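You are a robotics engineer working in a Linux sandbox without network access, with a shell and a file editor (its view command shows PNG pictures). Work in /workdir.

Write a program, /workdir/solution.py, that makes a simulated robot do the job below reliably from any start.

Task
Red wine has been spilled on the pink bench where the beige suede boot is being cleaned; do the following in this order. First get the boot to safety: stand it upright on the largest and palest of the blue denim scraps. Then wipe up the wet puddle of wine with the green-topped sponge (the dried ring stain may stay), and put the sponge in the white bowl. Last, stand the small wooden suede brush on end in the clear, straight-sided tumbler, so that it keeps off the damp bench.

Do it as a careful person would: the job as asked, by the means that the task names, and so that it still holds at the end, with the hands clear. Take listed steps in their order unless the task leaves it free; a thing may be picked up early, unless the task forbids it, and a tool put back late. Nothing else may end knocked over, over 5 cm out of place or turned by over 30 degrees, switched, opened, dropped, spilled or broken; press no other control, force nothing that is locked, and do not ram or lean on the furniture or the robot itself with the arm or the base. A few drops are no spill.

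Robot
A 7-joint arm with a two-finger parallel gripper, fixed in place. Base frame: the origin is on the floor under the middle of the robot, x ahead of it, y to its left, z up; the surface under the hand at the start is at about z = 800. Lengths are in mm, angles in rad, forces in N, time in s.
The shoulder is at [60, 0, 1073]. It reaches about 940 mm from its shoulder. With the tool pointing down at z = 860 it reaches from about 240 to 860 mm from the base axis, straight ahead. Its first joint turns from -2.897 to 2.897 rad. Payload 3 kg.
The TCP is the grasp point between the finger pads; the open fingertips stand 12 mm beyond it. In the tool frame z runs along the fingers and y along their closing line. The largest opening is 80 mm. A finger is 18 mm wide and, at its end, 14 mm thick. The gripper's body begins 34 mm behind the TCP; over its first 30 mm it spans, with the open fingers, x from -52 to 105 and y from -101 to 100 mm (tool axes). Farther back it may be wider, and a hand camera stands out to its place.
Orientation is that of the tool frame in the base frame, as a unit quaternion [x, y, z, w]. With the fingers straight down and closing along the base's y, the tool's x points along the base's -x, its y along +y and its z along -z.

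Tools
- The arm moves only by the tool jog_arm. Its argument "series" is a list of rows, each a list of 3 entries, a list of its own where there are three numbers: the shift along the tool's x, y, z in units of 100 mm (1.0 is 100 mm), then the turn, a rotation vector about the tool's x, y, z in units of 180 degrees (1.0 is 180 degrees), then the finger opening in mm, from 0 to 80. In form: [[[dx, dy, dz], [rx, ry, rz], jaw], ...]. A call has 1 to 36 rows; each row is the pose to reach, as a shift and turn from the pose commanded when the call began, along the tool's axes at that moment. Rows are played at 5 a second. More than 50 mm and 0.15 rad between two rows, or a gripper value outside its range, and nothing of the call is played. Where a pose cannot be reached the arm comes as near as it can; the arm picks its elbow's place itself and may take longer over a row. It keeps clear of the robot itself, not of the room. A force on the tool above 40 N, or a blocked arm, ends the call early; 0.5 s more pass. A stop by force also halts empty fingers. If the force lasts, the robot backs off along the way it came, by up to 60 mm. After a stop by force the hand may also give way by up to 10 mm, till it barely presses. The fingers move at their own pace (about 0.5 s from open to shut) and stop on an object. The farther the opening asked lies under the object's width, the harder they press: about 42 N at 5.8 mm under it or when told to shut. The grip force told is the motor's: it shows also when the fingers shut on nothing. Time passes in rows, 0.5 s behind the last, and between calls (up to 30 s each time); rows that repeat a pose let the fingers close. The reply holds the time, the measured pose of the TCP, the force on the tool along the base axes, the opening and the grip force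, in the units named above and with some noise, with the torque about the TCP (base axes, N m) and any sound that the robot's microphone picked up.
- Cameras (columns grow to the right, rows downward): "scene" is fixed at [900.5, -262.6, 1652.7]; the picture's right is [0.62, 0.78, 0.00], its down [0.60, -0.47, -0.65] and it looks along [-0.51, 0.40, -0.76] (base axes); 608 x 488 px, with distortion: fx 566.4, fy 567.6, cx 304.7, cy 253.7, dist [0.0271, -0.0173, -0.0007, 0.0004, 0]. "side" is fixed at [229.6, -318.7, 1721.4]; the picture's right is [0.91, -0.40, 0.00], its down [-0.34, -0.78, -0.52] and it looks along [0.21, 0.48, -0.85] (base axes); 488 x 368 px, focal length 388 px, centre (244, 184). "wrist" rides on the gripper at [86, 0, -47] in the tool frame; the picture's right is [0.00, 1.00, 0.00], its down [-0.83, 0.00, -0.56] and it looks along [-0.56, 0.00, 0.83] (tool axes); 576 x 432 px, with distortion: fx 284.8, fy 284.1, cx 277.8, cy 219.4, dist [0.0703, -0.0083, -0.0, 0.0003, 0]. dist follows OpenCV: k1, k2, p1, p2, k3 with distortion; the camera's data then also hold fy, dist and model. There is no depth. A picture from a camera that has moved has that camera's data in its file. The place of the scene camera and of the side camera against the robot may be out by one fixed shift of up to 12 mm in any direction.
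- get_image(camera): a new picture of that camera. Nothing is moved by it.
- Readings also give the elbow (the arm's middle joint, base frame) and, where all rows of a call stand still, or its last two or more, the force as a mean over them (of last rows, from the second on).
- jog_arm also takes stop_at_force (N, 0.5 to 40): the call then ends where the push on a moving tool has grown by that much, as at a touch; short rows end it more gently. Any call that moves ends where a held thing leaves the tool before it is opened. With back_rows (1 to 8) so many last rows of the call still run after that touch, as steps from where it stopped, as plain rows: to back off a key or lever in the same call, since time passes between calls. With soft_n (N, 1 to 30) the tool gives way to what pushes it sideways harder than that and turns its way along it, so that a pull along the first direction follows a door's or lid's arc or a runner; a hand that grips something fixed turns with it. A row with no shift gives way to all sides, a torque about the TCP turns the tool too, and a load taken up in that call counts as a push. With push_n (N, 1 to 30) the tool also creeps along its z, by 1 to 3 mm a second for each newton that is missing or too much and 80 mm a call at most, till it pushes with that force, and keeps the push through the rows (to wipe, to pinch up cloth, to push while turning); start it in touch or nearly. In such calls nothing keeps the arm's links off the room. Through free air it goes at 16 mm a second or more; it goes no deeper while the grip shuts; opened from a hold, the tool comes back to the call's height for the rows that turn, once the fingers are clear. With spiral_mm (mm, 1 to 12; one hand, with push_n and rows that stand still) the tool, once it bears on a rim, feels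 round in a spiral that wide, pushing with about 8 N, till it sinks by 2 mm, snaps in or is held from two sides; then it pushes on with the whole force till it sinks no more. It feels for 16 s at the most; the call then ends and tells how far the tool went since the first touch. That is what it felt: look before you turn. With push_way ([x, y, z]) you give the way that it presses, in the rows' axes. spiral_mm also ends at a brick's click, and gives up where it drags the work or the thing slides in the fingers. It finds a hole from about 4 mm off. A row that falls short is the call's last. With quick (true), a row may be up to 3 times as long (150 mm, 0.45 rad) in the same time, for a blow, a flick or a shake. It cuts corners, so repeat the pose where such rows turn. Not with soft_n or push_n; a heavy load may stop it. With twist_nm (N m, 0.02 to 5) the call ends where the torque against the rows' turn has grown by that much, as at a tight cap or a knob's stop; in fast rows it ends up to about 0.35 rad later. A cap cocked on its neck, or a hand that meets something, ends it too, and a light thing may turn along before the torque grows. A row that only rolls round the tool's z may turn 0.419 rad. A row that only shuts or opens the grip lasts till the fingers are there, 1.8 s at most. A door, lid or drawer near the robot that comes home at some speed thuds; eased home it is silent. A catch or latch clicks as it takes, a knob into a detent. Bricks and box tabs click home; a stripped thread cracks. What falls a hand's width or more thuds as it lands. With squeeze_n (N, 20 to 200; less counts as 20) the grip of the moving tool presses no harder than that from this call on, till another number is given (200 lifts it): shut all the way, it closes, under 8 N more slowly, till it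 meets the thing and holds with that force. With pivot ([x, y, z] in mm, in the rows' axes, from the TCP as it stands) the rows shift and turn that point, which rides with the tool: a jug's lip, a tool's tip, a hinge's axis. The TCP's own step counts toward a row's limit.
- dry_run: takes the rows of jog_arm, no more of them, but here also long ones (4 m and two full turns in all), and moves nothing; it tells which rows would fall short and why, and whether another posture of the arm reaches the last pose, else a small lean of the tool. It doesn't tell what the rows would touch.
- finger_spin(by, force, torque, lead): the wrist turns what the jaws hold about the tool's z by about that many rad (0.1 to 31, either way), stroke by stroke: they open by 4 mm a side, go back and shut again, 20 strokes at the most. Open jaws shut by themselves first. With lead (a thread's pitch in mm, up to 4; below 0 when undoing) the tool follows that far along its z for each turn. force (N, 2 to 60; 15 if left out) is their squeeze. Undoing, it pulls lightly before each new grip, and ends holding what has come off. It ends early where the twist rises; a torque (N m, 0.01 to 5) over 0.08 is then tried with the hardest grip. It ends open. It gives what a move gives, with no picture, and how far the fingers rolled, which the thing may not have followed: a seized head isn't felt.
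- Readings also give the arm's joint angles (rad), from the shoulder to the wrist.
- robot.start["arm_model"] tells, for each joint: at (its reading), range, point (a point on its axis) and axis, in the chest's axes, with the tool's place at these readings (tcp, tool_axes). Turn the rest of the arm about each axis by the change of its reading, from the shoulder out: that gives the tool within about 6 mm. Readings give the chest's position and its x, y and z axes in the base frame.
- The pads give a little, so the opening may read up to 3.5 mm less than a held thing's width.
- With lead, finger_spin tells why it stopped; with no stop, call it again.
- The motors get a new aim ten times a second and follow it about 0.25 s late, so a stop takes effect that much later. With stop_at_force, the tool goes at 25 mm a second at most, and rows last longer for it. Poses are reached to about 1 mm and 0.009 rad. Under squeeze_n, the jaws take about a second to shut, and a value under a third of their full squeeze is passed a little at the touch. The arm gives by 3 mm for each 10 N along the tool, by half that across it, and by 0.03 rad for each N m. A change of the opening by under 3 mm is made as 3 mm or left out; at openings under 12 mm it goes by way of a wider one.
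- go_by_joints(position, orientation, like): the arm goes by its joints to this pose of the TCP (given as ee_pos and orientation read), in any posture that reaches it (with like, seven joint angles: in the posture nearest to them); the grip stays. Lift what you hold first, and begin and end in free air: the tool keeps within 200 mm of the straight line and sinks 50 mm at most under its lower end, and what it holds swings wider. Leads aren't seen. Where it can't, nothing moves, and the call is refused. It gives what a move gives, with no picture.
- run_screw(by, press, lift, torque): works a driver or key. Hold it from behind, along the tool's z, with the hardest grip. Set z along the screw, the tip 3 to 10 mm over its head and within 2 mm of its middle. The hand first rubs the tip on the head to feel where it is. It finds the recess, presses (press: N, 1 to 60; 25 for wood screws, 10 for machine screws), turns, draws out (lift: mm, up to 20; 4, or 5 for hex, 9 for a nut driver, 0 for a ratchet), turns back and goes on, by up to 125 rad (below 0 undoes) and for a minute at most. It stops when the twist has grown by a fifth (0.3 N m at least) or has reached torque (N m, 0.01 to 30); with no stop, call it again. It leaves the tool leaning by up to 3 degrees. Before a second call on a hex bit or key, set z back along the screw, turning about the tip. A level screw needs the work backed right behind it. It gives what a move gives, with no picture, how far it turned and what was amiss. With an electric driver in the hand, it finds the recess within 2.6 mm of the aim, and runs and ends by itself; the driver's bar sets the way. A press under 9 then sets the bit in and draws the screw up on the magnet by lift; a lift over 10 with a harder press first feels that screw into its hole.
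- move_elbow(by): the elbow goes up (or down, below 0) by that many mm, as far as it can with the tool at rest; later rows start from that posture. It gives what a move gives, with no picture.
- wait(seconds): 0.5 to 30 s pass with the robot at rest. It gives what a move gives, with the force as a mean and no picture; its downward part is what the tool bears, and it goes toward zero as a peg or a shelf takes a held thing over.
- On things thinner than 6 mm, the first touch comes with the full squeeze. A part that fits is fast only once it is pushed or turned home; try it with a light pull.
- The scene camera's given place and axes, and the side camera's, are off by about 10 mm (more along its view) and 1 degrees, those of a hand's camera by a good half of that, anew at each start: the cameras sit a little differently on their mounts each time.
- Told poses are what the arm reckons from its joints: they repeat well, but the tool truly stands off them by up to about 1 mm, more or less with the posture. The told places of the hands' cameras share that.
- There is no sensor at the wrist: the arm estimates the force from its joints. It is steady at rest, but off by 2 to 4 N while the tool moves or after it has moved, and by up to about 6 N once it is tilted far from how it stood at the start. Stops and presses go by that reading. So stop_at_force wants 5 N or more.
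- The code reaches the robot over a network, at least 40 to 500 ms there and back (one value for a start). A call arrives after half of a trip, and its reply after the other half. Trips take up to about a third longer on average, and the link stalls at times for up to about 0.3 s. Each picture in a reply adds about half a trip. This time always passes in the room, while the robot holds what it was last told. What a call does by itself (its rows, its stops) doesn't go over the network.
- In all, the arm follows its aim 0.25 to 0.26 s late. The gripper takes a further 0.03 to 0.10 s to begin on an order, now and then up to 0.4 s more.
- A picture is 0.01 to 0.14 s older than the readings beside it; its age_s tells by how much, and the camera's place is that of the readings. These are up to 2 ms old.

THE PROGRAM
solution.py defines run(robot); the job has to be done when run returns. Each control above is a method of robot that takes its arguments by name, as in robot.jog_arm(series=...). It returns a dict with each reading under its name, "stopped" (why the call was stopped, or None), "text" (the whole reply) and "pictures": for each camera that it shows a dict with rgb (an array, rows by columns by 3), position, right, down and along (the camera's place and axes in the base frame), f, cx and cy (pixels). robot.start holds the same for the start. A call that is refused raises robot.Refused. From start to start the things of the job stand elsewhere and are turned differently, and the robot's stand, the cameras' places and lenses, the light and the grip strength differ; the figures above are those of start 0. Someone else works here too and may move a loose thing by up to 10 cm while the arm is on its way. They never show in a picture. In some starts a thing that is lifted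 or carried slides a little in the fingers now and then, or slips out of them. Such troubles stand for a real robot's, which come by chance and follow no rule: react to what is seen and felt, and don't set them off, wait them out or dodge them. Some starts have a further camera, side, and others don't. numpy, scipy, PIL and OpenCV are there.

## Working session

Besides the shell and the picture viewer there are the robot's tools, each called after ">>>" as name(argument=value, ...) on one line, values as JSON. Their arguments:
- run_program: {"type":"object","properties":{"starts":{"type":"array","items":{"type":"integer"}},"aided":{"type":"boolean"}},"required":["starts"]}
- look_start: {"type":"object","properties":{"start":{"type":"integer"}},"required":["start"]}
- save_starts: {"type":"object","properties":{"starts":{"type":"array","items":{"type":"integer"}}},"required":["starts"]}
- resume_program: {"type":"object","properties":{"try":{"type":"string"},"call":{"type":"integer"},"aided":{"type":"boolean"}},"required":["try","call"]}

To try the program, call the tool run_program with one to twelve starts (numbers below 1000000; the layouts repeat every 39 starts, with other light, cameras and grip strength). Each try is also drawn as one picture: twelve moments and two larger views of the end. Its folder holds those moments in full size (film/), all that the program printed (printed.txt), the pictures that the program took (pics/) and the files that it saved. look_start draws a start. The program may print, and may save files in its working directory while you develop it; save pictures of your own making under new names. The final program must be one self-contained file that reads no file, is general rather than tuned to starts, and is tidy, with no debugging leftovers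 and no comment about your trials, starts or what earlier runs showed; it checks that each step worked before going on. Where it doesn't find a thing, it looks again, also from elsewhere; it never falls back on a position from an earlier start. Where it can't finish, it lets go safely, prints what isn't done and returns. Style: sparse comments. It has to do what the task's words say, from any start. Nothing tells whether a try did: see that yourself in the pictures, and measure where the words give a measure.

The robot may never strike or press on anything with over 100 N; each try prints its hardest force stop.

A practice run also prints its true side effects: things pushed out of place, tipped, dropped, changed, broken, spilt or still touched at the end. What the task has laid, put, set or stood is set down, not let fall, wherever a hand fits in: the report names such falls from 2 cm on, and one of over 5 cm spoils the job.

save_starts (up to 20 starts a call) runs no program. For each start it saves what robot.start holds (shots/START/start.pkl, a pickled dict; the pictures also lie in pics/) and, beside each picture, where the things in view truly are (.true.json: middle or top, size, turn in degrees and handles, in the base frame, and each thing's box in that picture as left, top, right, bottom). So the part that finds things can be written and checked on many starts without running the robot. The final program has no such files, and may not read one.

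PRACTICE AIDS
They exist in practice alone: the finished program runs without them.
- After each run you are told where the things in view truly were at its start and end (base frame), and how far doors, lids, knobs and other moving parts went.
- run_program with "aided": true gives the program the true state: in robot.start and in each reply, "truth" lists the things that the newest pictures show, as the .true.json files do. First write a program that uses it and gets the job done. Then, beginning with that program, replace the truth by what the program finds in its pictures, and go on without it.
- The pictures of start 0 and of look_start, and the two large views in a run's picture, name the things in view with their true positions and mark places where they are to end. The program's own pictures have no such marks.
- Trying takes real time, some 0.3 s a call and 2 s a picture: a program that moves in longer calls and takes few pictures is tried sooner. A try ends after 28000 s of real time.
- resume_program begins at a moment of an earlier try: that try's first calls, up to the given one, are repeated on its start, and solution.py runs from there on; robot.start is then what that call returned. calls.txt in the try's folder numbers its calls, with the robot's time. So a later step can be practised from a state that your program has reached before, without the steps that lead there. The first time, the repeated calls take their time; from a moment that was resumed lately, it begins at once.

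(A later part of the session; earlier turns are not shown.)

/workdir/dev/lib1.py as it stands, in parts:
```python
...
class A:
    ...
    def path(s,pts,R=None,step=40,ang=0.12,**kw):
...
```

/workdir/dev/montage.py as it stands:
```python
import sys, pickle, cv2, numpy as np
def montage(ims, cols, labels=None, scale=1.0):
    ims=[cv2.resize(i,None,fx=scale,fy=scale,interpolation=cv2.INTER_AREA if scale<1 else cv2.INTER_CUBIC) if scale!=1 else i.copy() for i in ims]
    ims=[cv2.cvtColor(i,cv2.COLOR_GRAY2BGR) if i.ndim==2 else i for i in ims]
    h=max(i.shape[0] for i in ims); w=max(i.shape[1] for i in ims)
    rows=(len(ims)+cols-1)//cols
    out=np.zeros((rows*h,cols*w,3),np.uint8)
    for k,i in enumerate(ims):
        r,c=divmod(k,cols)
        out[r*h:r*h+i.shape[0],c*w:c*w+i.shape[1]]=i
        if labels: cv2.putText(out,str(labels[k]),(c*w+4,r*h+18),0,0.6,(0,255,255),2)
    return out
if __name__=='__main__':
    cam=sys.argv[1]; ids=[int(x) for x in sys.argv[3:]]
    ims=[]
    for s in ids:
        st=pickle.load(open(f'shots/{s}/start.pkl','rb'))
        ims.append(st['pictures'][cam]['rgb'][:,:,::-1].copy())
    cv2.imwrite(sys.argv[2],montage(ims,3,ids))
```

View /workdir/view/e024a.png

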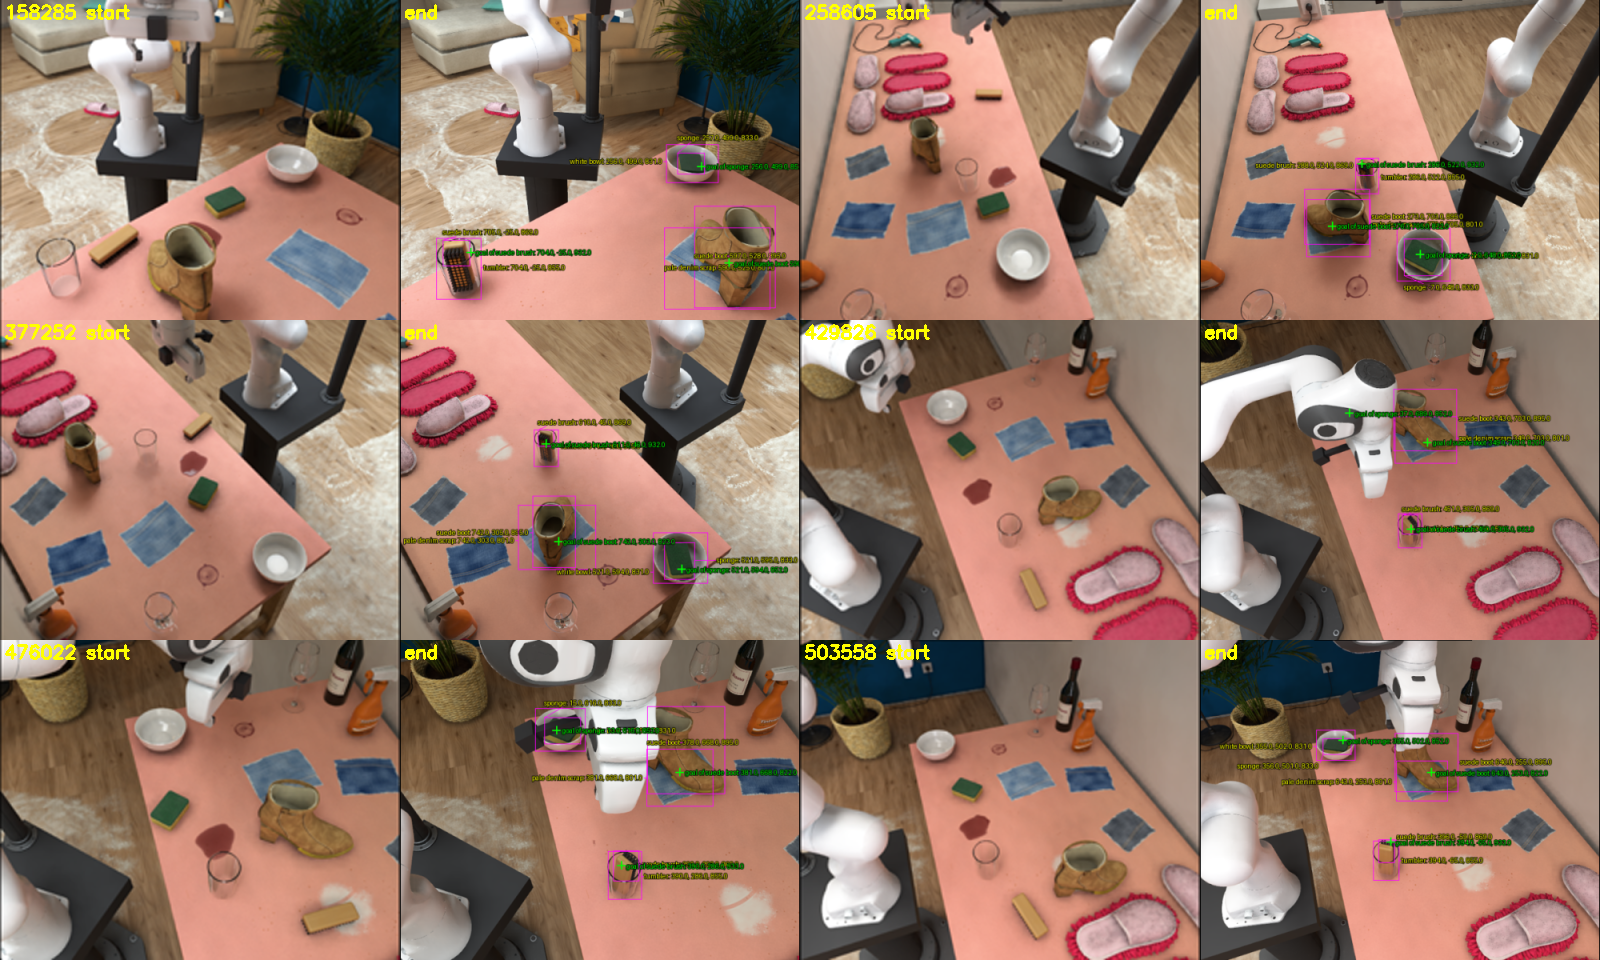

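View /workdir/view/e024b.png

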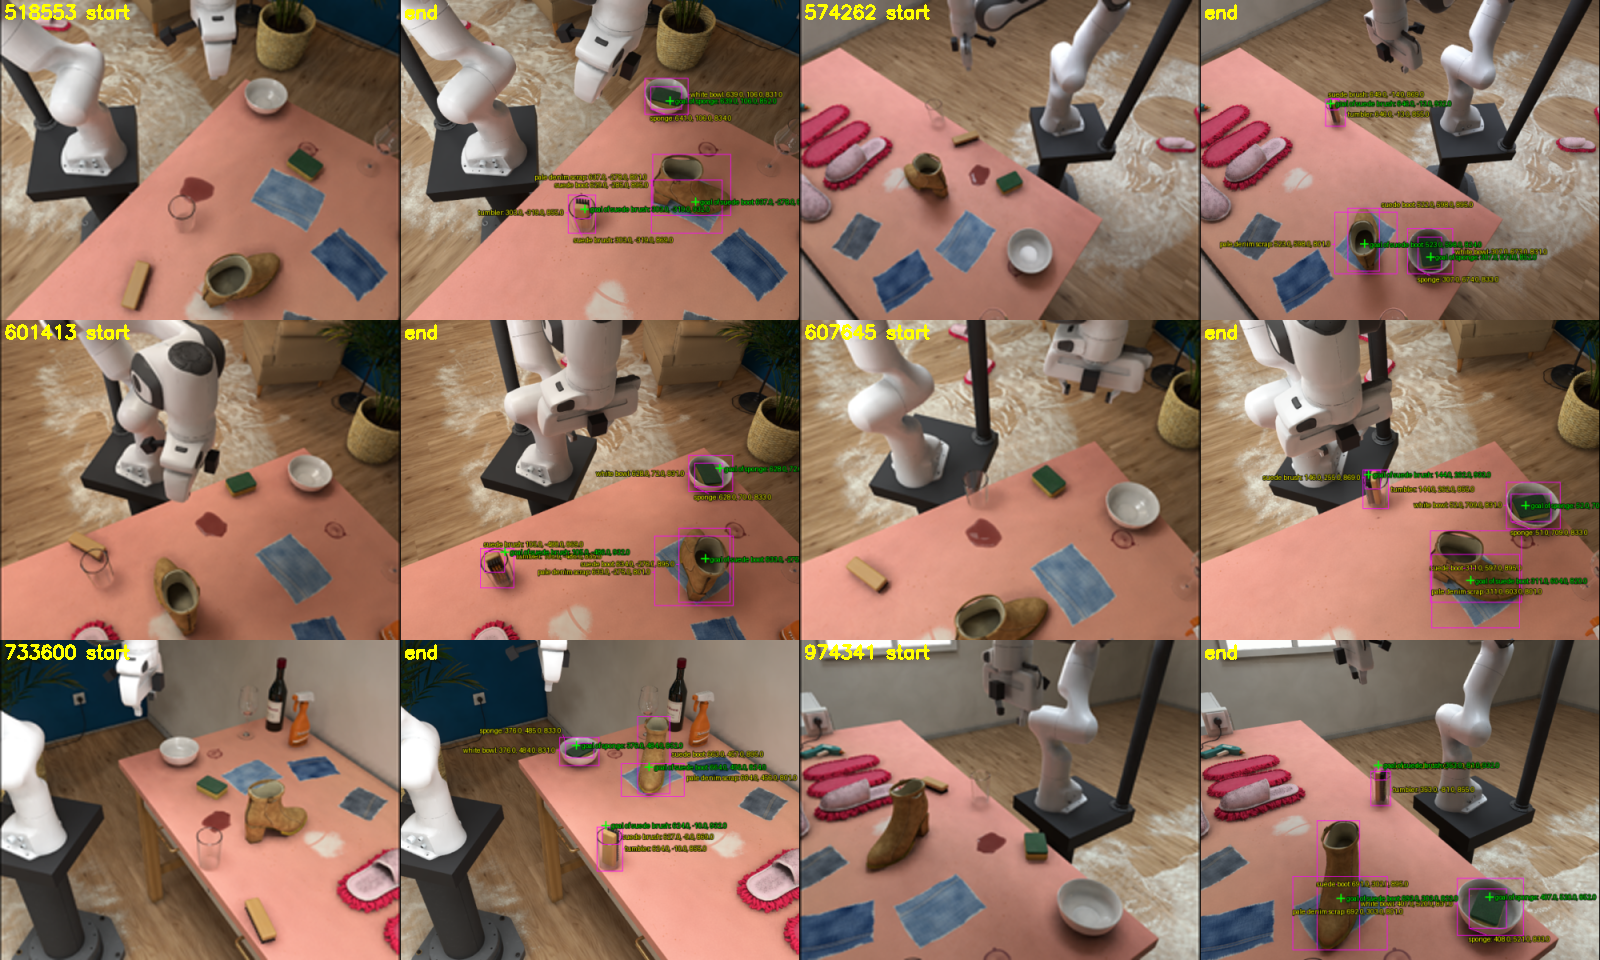

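```bash
cd /workdir; ls runs/024_start518553 runs/024_start518553/film; ls runs/024_start518553/pics | grep png | tr '\n' ' '; cut -c1-150 runs/024_start518553/calls.txt
```

```text
runs/024_start518553:
calls.txt
film
film.png
pics
printed.txt
solution.py

runs/024_start518553/film:
00_0s.png
01_11s.png
02_30s.png
03_44s.png
04_66s.png
05_78s.png
06_104s.png
07_126s.png
08_166s.png
09_187s.png
10_221s.png
11_238s.png
000_scene.png 000_side.png 000_wrist.png 002_wrist.png 005_wrist.png 007_wrist.png 010_wrist.png 012_wrist.png 015_wrist.png 017_wrist.png 021_wrist.png 023_wrist.png 026_wrist.png 033_wrist.png 036_wrist.png 038_wrist.png 040_wrist.png 043_wrist.png 046_wrist.png 048_wrist.png 051_wrist.png 065_wrist.png 067_wrist.png 071_wrist.png 073_wrist.png 076_wrist.png 088_wrist.png 096_wrist.png 098_wrist.png 107_wrist.png 110_wrist.png 113_wrist.png 115_wrist.png 118_wrist.png 121_wrist.png 123_wrist.png 124_wrist.png 127_wrist.png 130_wrist.png 138_wrist.png 141_wrist.png 143_wrist.png 145_wrist.png 148_wrist.png 150_wrist.png 1 3.3 s go_by_joints
2 3.4 s get_image
3 5.5 s go_by_joints
4 5.6 s get_image
5 7.6 s go_by_joints
6 7.7 s get_image
7 10.9 s go_by_joints
8 11.0 s get_image
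9 14.1 s go_by_joints
10 14.2 s get_image
11 16.5 s go_by_joints
12 16.6 s get_image
13 19.3 s go_by_joints
14 19.4 s get_image
15 24.9 s go_by_joints
16 26.0 s jog_arm
17 26.1 s get_image
18 27.5 s jog_arm
19 27.6 s get_image
20 30.4 s jog_arm
21 30.5 s get_image
22 32.3 s jog_arm
23 33.6 s jog_arm
24 35.1 s jog_arm
25 36.7 s jog_arm
26 41.5 s go_by_joints
27 41.6 s get_image
28 43.5 s go_by_joints
29 43.7 s get_image
30 45.7 s go_by_joints
31 45.8 s get_image
32 48.3 s go_by_joints
33 48.4 s get_image
34 52.0 s go_by_joints
35 52.2 s get_image
36 54.2 s go_by_joints
37 55.2 s jog_arm
38 55.4 s get_image
39 56.6 s jog_arm
40 56.7 s get_image
41 59.7 s jog_arm
42 59.8 s get_image
43 61.6 s jog_arm
44 62.9 s jog_arm
45 66.2 s jog_arm
46 67.1 s jog_arm
47 69.6 s jog_arm
48 70.8 s jog_arm
49 72.2 s jog_arm
50 73.3 s jog_arm
51 74.3 s jog_arm
52 78.2 s go_by_joints
53 78.3 s get_image
54 82.0 s go_by_joints
55 82.1 s get_image
56 83.7 s go_by_joints
57 85.4 s jog_arm
58 85.5 s get_image
59 86.9 s jog_arm
60 87.0 s get_image
61 89.8 s jog_arm
62 90.0 s get_image
63 91.8 s jog_arm
64 92.8 s jog_arm
65 103.7 s jog_arm
66 104.9 s jog_arm
67 112.8 s jog_arm
68 115.4 s jog_arm
69 116.4 s jog_arm
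70 125.8 s jog_arm
71 126.0 s get_image
72 142.4 s jog_arm
73 143.6 s jog_arm
74 148.4 s jog_arm
75 149.5 s jog_arm
76 157.2 s jog_arm
77 157.3 s get_image
78 161.5 s jog_arm
79 161.7 s get_image
80 163.1 s jog_arm
81 164.9 s jog_arm
82 166.3 s jog_arm
83 167.8 s jog_arm
84 168.8 s jog_arm
85 170.2 s jog_arm
86 172.6 s go_by_joints
87 172.7 s get_image
88 175.1 s go_by_joints
89 175.2 s get_image
90 180.3 s go_by_joints
91 182.2 s jog_arm
92 182.3 s get_image
93 183.5 s jog_arm
94 183.7 s get_image
95 186.7 s jog_arm
96 186.8 s get_image
97 188.4 s jog_arm
98 189.5 s jog_arm
99 189.6 s get_image
100 194.1 s jog_arm
101 194.2 s get_image
102 195.6 s get_image
103 199.2 s jog_arm
104 199.3 s get_image
105 201.6 s jog_arm
106 204.8 s jog_arm
107 204.9 s get_image
108 208.5 s jog_arm
109 209.9 s jog_arm
110 211.4 s jog_arm
111 212.2 s jog_arm
112 215.1 s jog_arm
113 218.3 s go_by_joints
114 218.4 s get_image
115 221.2 s go_by_joints
116 221.4 s get_image
117 225.4 s go_by_joints
118 225.5 s get_image
119 230.0 s go_by_joints
120 230.1 s get_image
121 233.3 s go_by_joints
122 233.4 s get_image
123 235.8 s go_by_joints
124 236.0 s get_image
125 238.4 s go_by_joints
```

```bash
cd /workdir; cat > /tmp/m2.py <<'E'
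import sys,glob,cv2
sys.path.insert(0,'/workdir/dev')
from montage import montage
d='/workdir/runs/024_start518553/'
fs=sorted(glob.glob(d+'pics/*_wrist.png'))
sel=[f for f in fs if 21<=int(f.split('/')[-1][:3])<=67]
cv2.imwrite('/workdir/view/s518.png',montage([cv2.imread(f) for f in sel],4,[f.split('/')[-1][:3] for f in sel],0.7))
for s in ('429826','476022'):
    fs=sorted(glob.glob('/workdir/runs/024_start%s/pics/*_wrist.png'%s))
    sel=fs[-20:]
    cv2.imwrite('/workdir/view/w%s.png'%s,montage([cv2.imread(f) for f in sel],5,[f.split('/')[-1][:3] for f in sel],0.6))
E
python3 /tmp/m2.py; cmp solution.py runs/024_start518553/solution.py && echo same; cmp solution.py runs/023_start138894/solution.py && echo same
```

```text
same
same
```

View /workdir/view/s518.png

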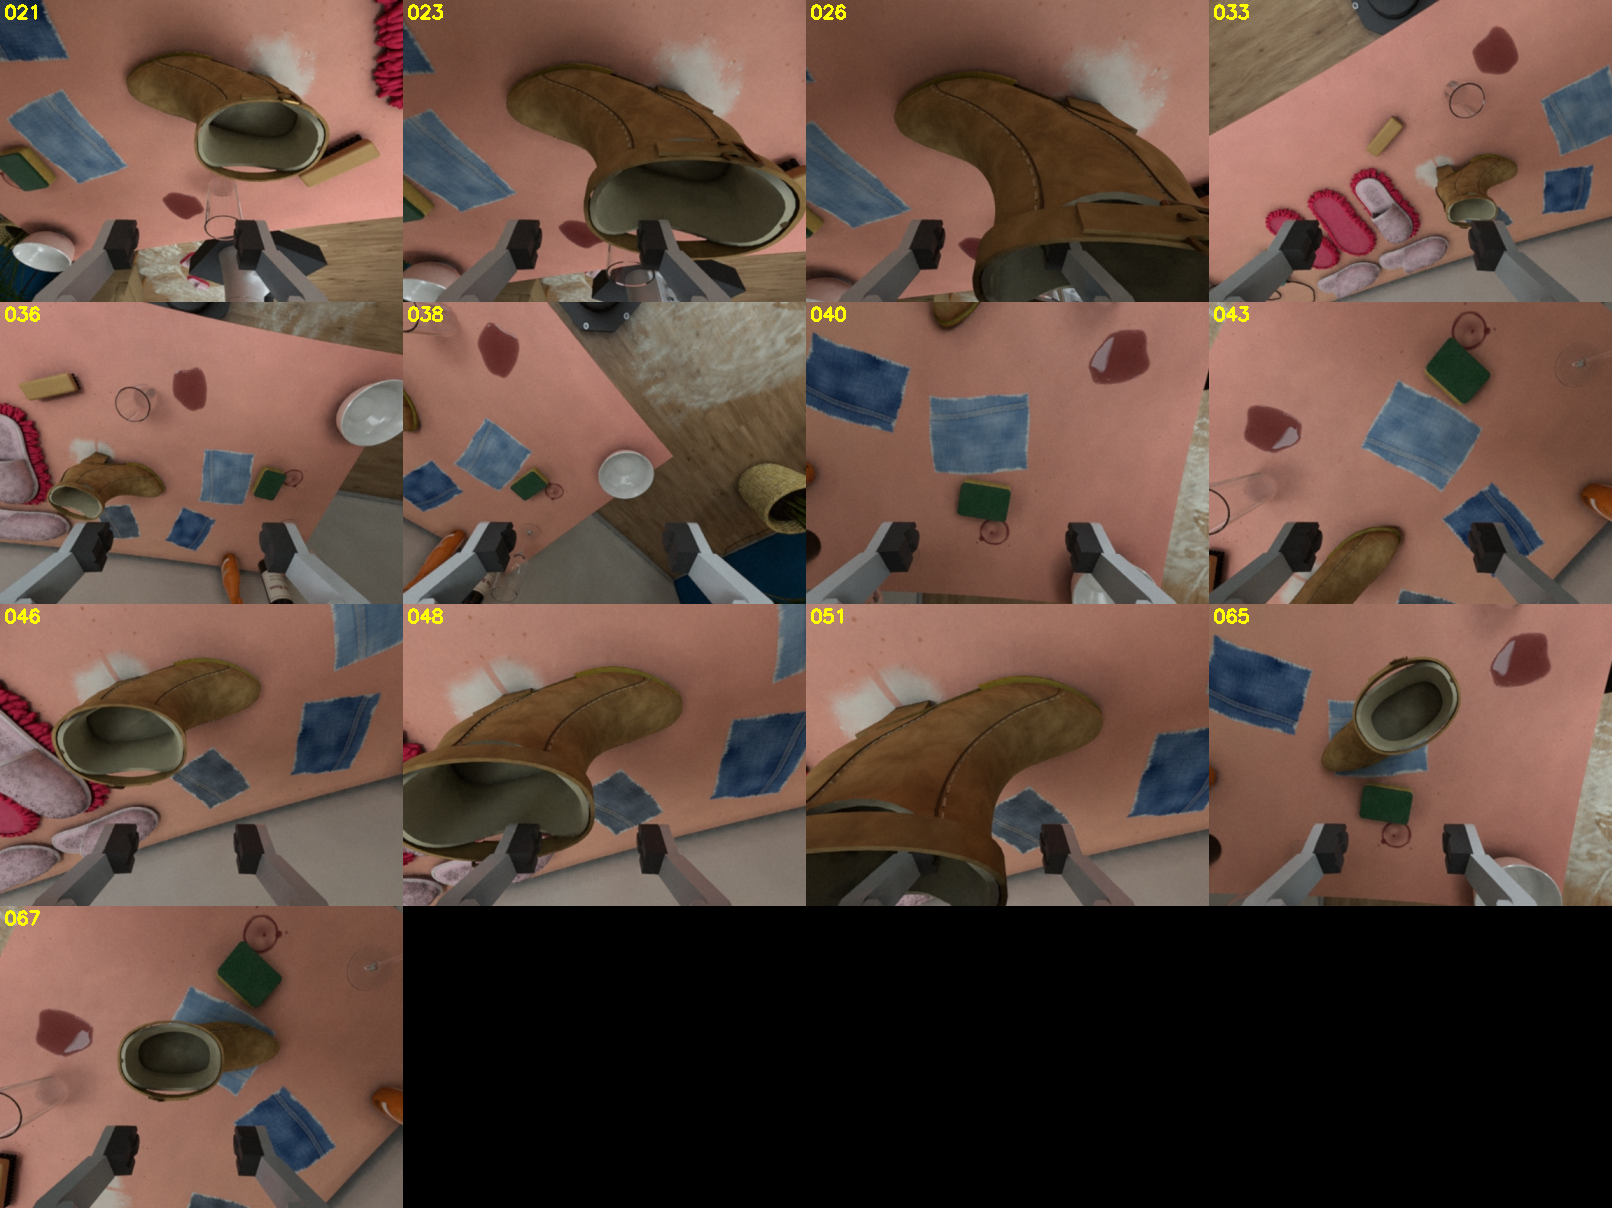

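View /workdir/view/w429826.png

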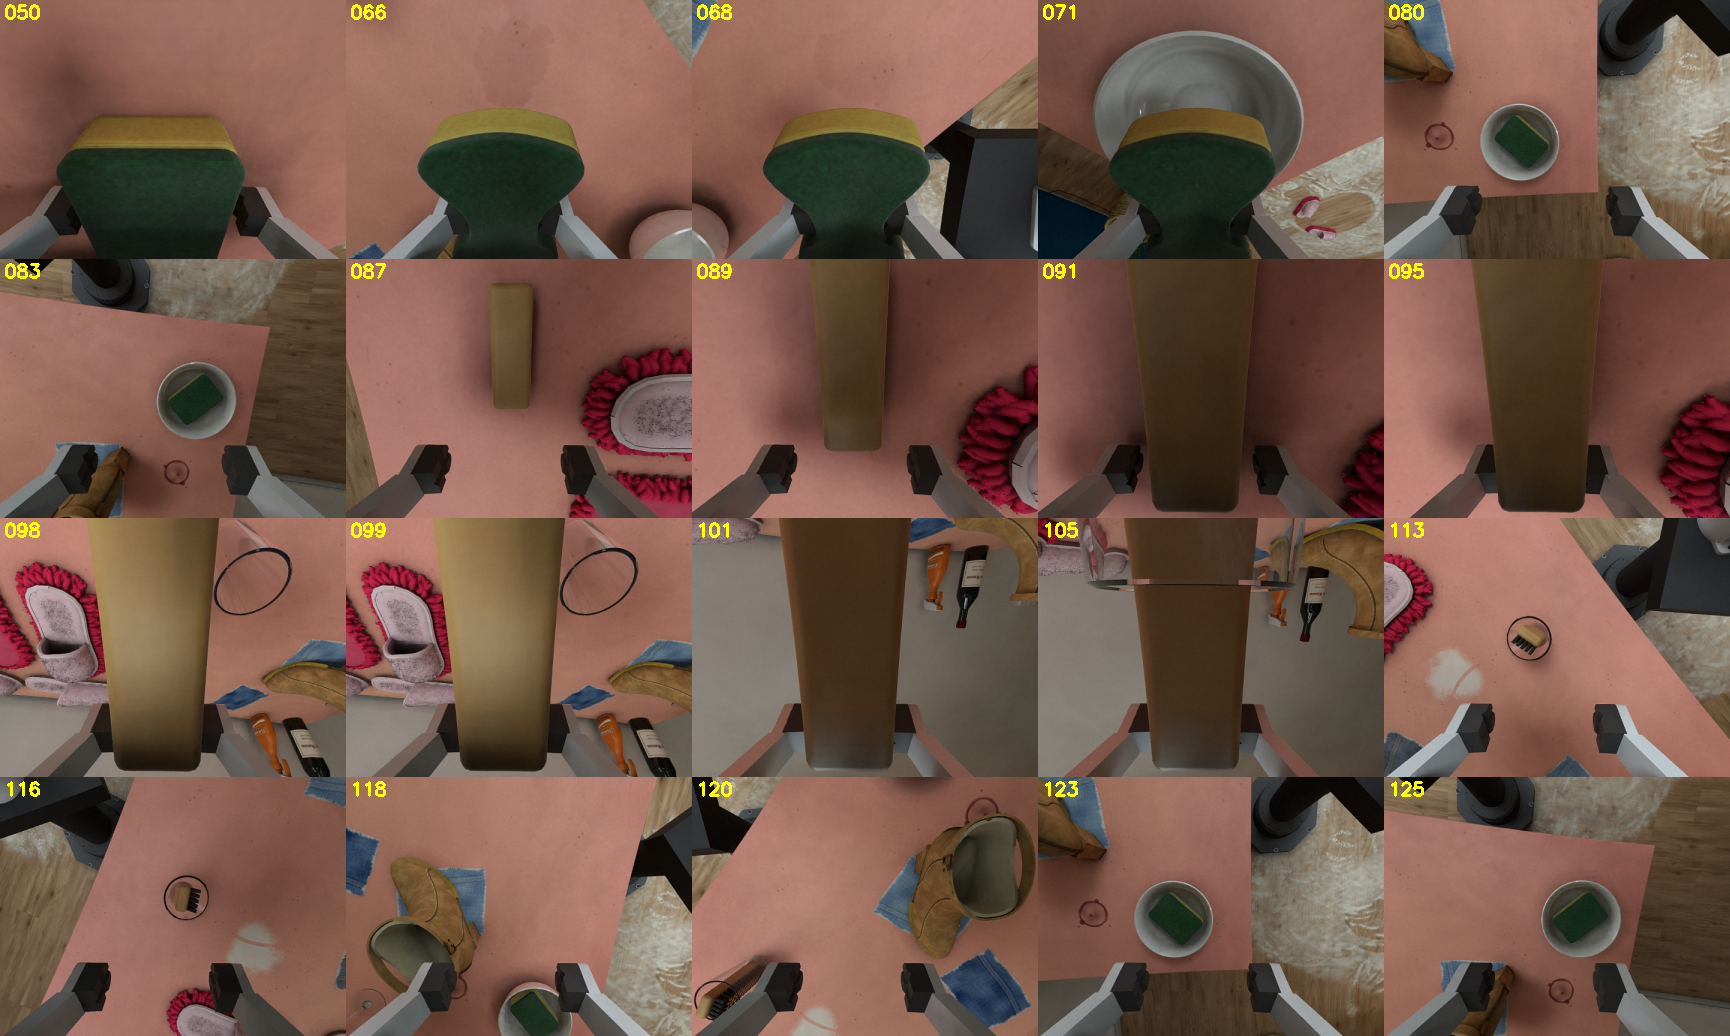

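View /workdir/view/w476022.png

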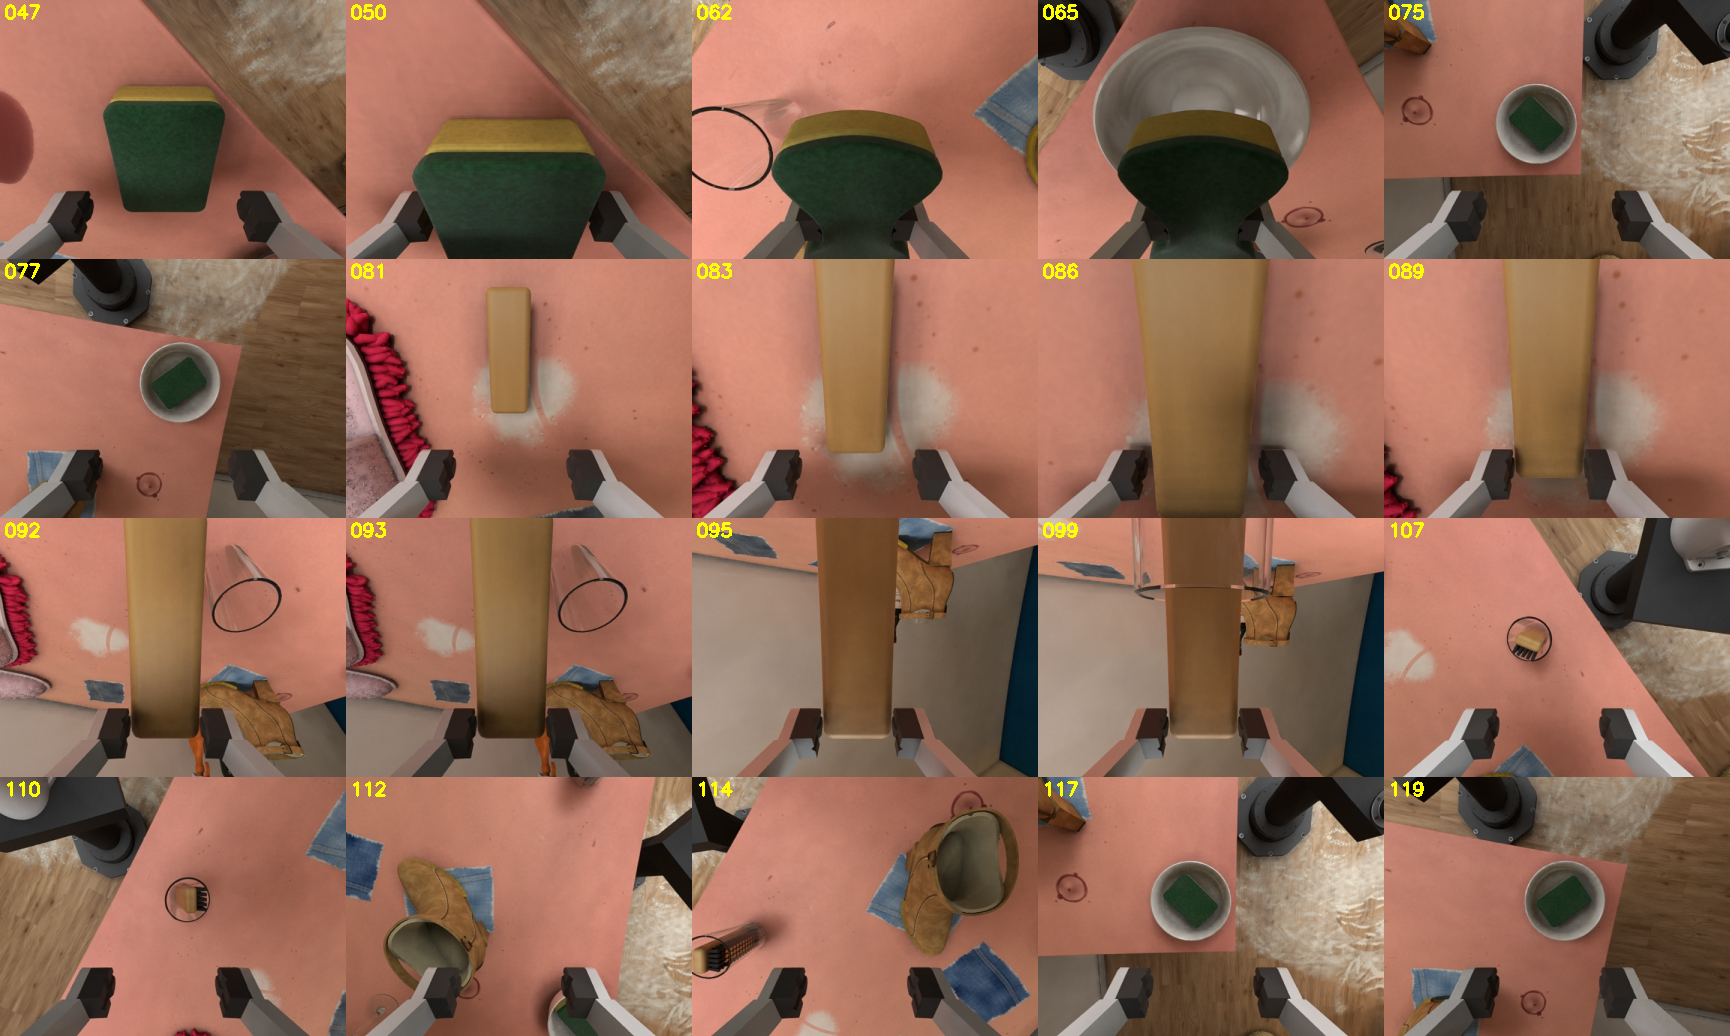

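```bash
cd /workdir; grep -n "def " solution.py | sed -n 1,140p | tr '\n' ';' | cut -c1-5000; echo; awk '/def .*boot/{p=1} p{print} /def .*sponge/{if(p&&c++>0)exit}' src/d*.py | head -150
```

```text
27:def frame(shift=(0, 0, 0), turn=(0, 0, 0)):;34:def on_bench(xy, yaw=0.0, height=0.0):;38:def hand(place, heading, tilt=0.0):;43:def raised(T, height):;47:def apply(T, points):;51:def turn_between(A, B):;55:def apart(A, B):;59:def wrap(angle):;63:def heading_of(T):;67:def unit(angle):;71:def compass(count):;75:def bearing(xy):;79:def radius(xy):;83:def lattice(*axes):;87:def box_distance(points, centre, half, rounding=0.0):;92:def gradient(distance, points):;101:    def __init__(self, distance, low, high, step=6.0, piece=1000.0):;114:    def graze(self, origins, rays):;128:    def __init__(self, half, rounding, height):;136:    def distance(self, points):;139:    def graze(self, origins, rays):;143:def block(low, high, rounding, step=5.0):;148:def turned(foot, top, height):;149:    def distance(p):;163:def boot_shape():;176:    def distance(p):;184:def hand_boxes(jaw):;195:def corners(boxes):;200:def hand_points(jaw):;211:def disc(size):;215:def grown(mask, size):;219:def shrunk(mask, size):;223:def patched(mask):;227:def blobs(mask):;236:    def __init__(self, centre, half, step):;240:    def places(self, mask):;243:    def within_reach(self):;250:    def __init__(self, picture, tool=None, jaw=0.0, pink=PINK):;284:    def settle(self, mount, outline):;296:    def project(self, points):;300:    def rays(self, pixels):;304:    def shadow(self, pieces, T):;315:    def sample(self, image, points):;318:    def edges(self, across, down, grain=0):;322:    def pixels_per_mm(self, point):;325:    def from_above(self, image, grid, height=0.0):;335:def tally(sights, colour, grid, height=0.0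):;341:def bench_outline(views):;351:def calibrate(views):;377:    def gaps(x):;399:    def __init__(self, name, colour, body, face=None, yaws=12, sweep=np.pi, good=0.7):;405:    def place(self):;408:    def tumble(self):;411:    def fit(self, sights, T):;438:    def shift(self, A, B):;441:    def shown(self, view, seen, T):;446:    def match(self, sights, T):;458:    def search(self, sights, grid):;492:    def __init__(self):;495:    def tumble(self):;500:    def __init__(self):;504:    def tumble(self, width=36.5):;508:    def seat(self, view, hold):;533:    def __init__(self):;536:    def rings(self, sights, grid):;547:    def fit(self, sights, T):;552:    def match(self, sights, T):;556:    def surrounds(self, view):;563:    def search(self, sights, grid):;570:def find_scrap(sights):;586:def find_puddle(sights):;597:def find_clutter(sights):;619:def worry(gap):;624:def choose(options, strain):;638:def glide(A, B, step=40.0, bulge=0.0, long_way=False):;653:def through(poses, step=40.0):;657:def at_least(T, z):;661:def overhead(T):;671:    def __init__(self, start):;679:    def forward(self, q):;689:    def solve(self, goal, q):;700:    def posture(self, T, swivel=0.0):;707:    def room(self, q, poses, obstacles):;731:    def __init__(self, robot):;735:    def note(self, reply):;742:    def gripping(self):;745:    def rows(self, poses):;749:    def play(self, poses, **options):;767:    def follow(self, poses):;772:    def move(self, *goals, step=40.0):;775:    def touch(self, goal, force):;782:    def grip(self, jaw):;788:    def rise(self):;794:    def swing(self, goal, q):;809:    def __init__(self, robot):;819:    def picture(self):;824:    def go_aloft(self, T):;829:    def lookout(self, offset=0.0):;833:    def wide_views(self, offsets):;838:    def views_around(self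, place, turns):;846:    def sights(self, views, thing=None):;862:    def spot(self, thing, views, within=None):;877:    def watch(self, thing):;887:    def fills(self, thing, T):;893:    def find(self, thing):;905:    def survey(self):;934:    def settle(self, views):;939:    def inland(self, place):;942:    def obstacles(self, *skipped):;946:    def clearance(self, poses, obstacles, jaw):;958:    def take(self, thing, grips, jaw, hover, shut):;981:    def reach_over(self, thing, grips, jaw, hover):;989:        def strain(option):;1005:    def lift(self, height):;1009:    def carry(self, goals, target=None):;1022:        def route(way, lift, bulge, long_way):;1027:        def strain(option):;1039:    def bring(self, goals, target):;1054:    def still_held(self):;1061:    def check_hold(self):;1071:    def lower(self, goal):;1076:    def release(self, jaw):;1080:    def free_places(self):;1091:    def let_go(self):;1109:    def achieve(self, step, done):;1128:    def stand_boot(self):;1140:    def boot_places(self):;1154:    def boot_stands(self):;1162:    def take_sponge(self):;1170:    def wipe(self):;1186:    def strokes(self):;1209:    def look_for_wine(self):;1223:    def bench_dry(self):;1226:    def bowl_sponge(self):;1235:    def bowl_places(self):;1245:    def sponge_in_bowl(self):;1257:    def take_brush(self):;1271:    def stand_brush(self):;1292:    def over_rim(self, T):;1296:    def tumbler_places(self):;

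    def stand_boot(self):
        arm, wall = self.arm, frame((-7, 0, 168), (0, -0.075, 0))
        self.take(self.boot, [(4 * abs(tilt), wall @ hand((0, 0, 0), side, tilt))
                              for side in (np.pi / 2, -np.pi / 2) for tilt in (0, 0.25, -0.25)], 52, 115, 0)
        self.lift(44)
        way = self.carry(self.boot_places())
        arm.move(way[1], step=10)
        self.lower(raised(way[-1], -8))
        self.release(52)
        self.boot.pose = on_bench(self.boot.pose[:2, 3], heading_of(self.boot.pose))
        arm.play(glide(arm.pose, raised(arm.pose, 65)))

    def boot_places(self):
        """Poses across the scrap's corners that leave the hand room at the sponge, the puddle and the bowl."""
        diagonal = np.arctan2(*self.scrap.face.half[::-1])
        sites = np.array([self.sponge.place[:2], self.wine.mean(0), self.bowl.place[:2]])
        points, goals = self.boot.body.points, []
        for yaw, aside in itertools.product(compass(24), ((0, 0), (0, 12), (0, -12), (12, 0), (-12, 0))):
            askew = abs(np.arcsin(abs(np.sin(yaw))) - diagonal)
            P = self.scrap.pose @ frame(turn=(0, 0, yaw)) @ frame((*aside, 2))
            gaps = norm(apply(P, points)[:, None, :2] - sites, axis=2) + np.maximum(60 - points[:, 2:], 0)
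            crowding = (np.maximum((130, 170, 125) - gaps.min(0), 0) / 25) ** 2
            goals.append((6 * askew + norm(aside) / 8 + crowding.sum(),
                          [raised(P @ inv(self.hold), height) for height in (42, 35, 0)]))
        return sorted(goals, key=lambda goal: goal[0])[:40]

    def boot_stands(self):
        views = list(self.views_around(self.scrap.place, (1.3, -1.3)))
        if not self.spot(self.boot, views, 300):
            self.find(self.boot)
        if self.scrap.match(self.sights(views), self.scrap.pose) < 0.72 and not self.spot(self.scrap, views, 300):
            self.find(self.scrap)
        return norm((self.boot.place - self.scrap.place)[:2]) < 25

    def take_sponge(self):
        grips = [(6 * abs(tilt) + 10 * abs(roll), frame((0, 0, 24), (roll, 0, 0)) @ hand((0, 0, 0), side, tilt))
                 for side in (0, np.pi) for tilt in (0, -0.3, 0.2) for roll in (0, 0.2, -0.2)]
        self.take(self.sponge, grips, 80, 130, 32)
        # The pads square the sponge to themselves.
        self.hold = frame(turn=(-np.arcsin(self.hold[1, 2]), 0, 0)) @ self.hold
        self.lift(25)

    def wipe(self):
        arm = self.arm
        self.take_sponge()
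        for press in ((3, 6), (4, 7), (6, 8), (8, 8)):
            way = self.carry(self.strokes())[1:]
            fingertips = apply(way[0], hand_points(round(arm.width))[0])[:, 2].min() - BENCH
            way = [raised(T, -min(depth, fingertips - 4)) for T, depth in zip(way, np.linspace(*press, len(way)))]
            arm.move(way[0], step=10)
            arm.follow(through(way, 22))
            self.lift(28)
            self.look_for_wine()
            if len(self.wet) < 8:
                break
        if not self.bench_dry():
            raise Trouble("some wine stays on the bench")

    def strokes(self):
        """For each heading, strokes along the fingers' closing line over the clear patch that covers most wine."""
        chain, jaw, obstacles, goals = self.arm.chain, self.arm.width, self.obstacles(), []
        stops = lattice(np.arange(-36, 37, 12), np.arange(-48, 49, 16), [0])[:, :, 0]
        spans = list(itertools.combinations_with_replacement(range(7), 2))
        wet = np.c_[self.wet, np.full(len(self.wet), BENCH)][::len(self.wet) // 200 + 1]
        for yaw in compass(24):
            site = on_bench(self.wet.mean(0), yaw)
            local, patches = apply(inv(site), wet)[:, :2], []
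            poses = [[site @ frame(stop) @ inv(self.hold) for stop in lane] for lane in stops]
            q = chain.posture(overhead(poses[3][3]))
            worries = np.array([[worry(self.clearance([T], obstacles, jaw)) + worry(chain.room(q, [T], obstacles))
                                 for T in lane] for lane in poses])
            for (a, b), (c, d) in itertools.product(spans, spans):
                if d - c > 1:
                    cover = np.minimum(local - stops[a, c, :2], stops[b, d, :2] - local) + (42, 24)
                    cost = 60 * np.clip(1 - cover.min(1) / 14, 0, 1).mean() + 0.05 * (b - a) + 0.3 * abs(d - c - 4)
                    patches.append((cost + worries[a:b + 1, c:d + 1].max(), cost, a, b, c, d))
            _, cost, a, b, c, d = min(patches)
            way = [poses[lane][end] for lane in {a, b} for end in (c, d) * 4]
            goals.append((cost, [raised(way[0], 25), *way]))
        return goals

    def look_for_wine(self):
        """Keep as wet what still looks so, or does not show from anywhere."""
        centre, grid = self.wine.mean(0), Grid(self.wine.mean(0), 130, 2.0)
        puddle = cKDTree(self.wine).query(grid.places(np.ones((grid.size,) * 2)))[0].reshape(grid.size, -1) < 8
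        views, headings = [], heading_of(self.arm.pose) + compass(8)
        for _ in range(3):
            self.carry([(0, [hand((*(centre + 80 * unit(heading)), 970), heading, -0.3)]) for heading in headings])
            headings = headings[np.abs(wrap(headings - heading_of(self.arm.pose))) > 1]
            views.append(self.picture())
            hits, looks = tally(self.sights(views), "wine", grid)
            self.wet = grid.places(puddle & ((hits > 0.5) | (looks < 0.5)))
            if (puddle & (looks < 0.5)).sum() < 5:
                break

    def bench_dry(self):
        return len(self.wet) < 0.03 * len(self.wine)

    def bowl_sponge(self):
```

```bash
cd /workdir; python3 -m py_compile solution.py && echo compiles; grep -nE "open\(|imread|pickle|truth|imwrite|np\.save|np\.load" solution.py; grep -n "#" solution.py | head -60; grep -n "print(" solution.py; ls runs/024_start518553/pics | grep -E "^0(2[6-9]|3[0-3])"
```

```text
compiles
25:# ---------------------------------------------------------------- geometry
155:# The boot's level sections, toe towards +x: height, back, front, half width, widening towards the toe.
209:# ---------------------------------------------------------------- pictures
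394:# ---------------------------------------------------------------- things
609:# ---------------------------------------------------------------- the arm
719:            # A folded elbow needs less to spare than the other joints.
755:                # Foam yields so far that it can pass for lost while it is still held.
804:# ---------------------------------------------------------------- the job
1166:        # The pads square the sponge to themselves.
1345:            print(f"Not done ({trouble}): {'; '.join(undone)}.")
026_wrist.json
026_wrist.png
033_wrist.json
033_wrist.png
```

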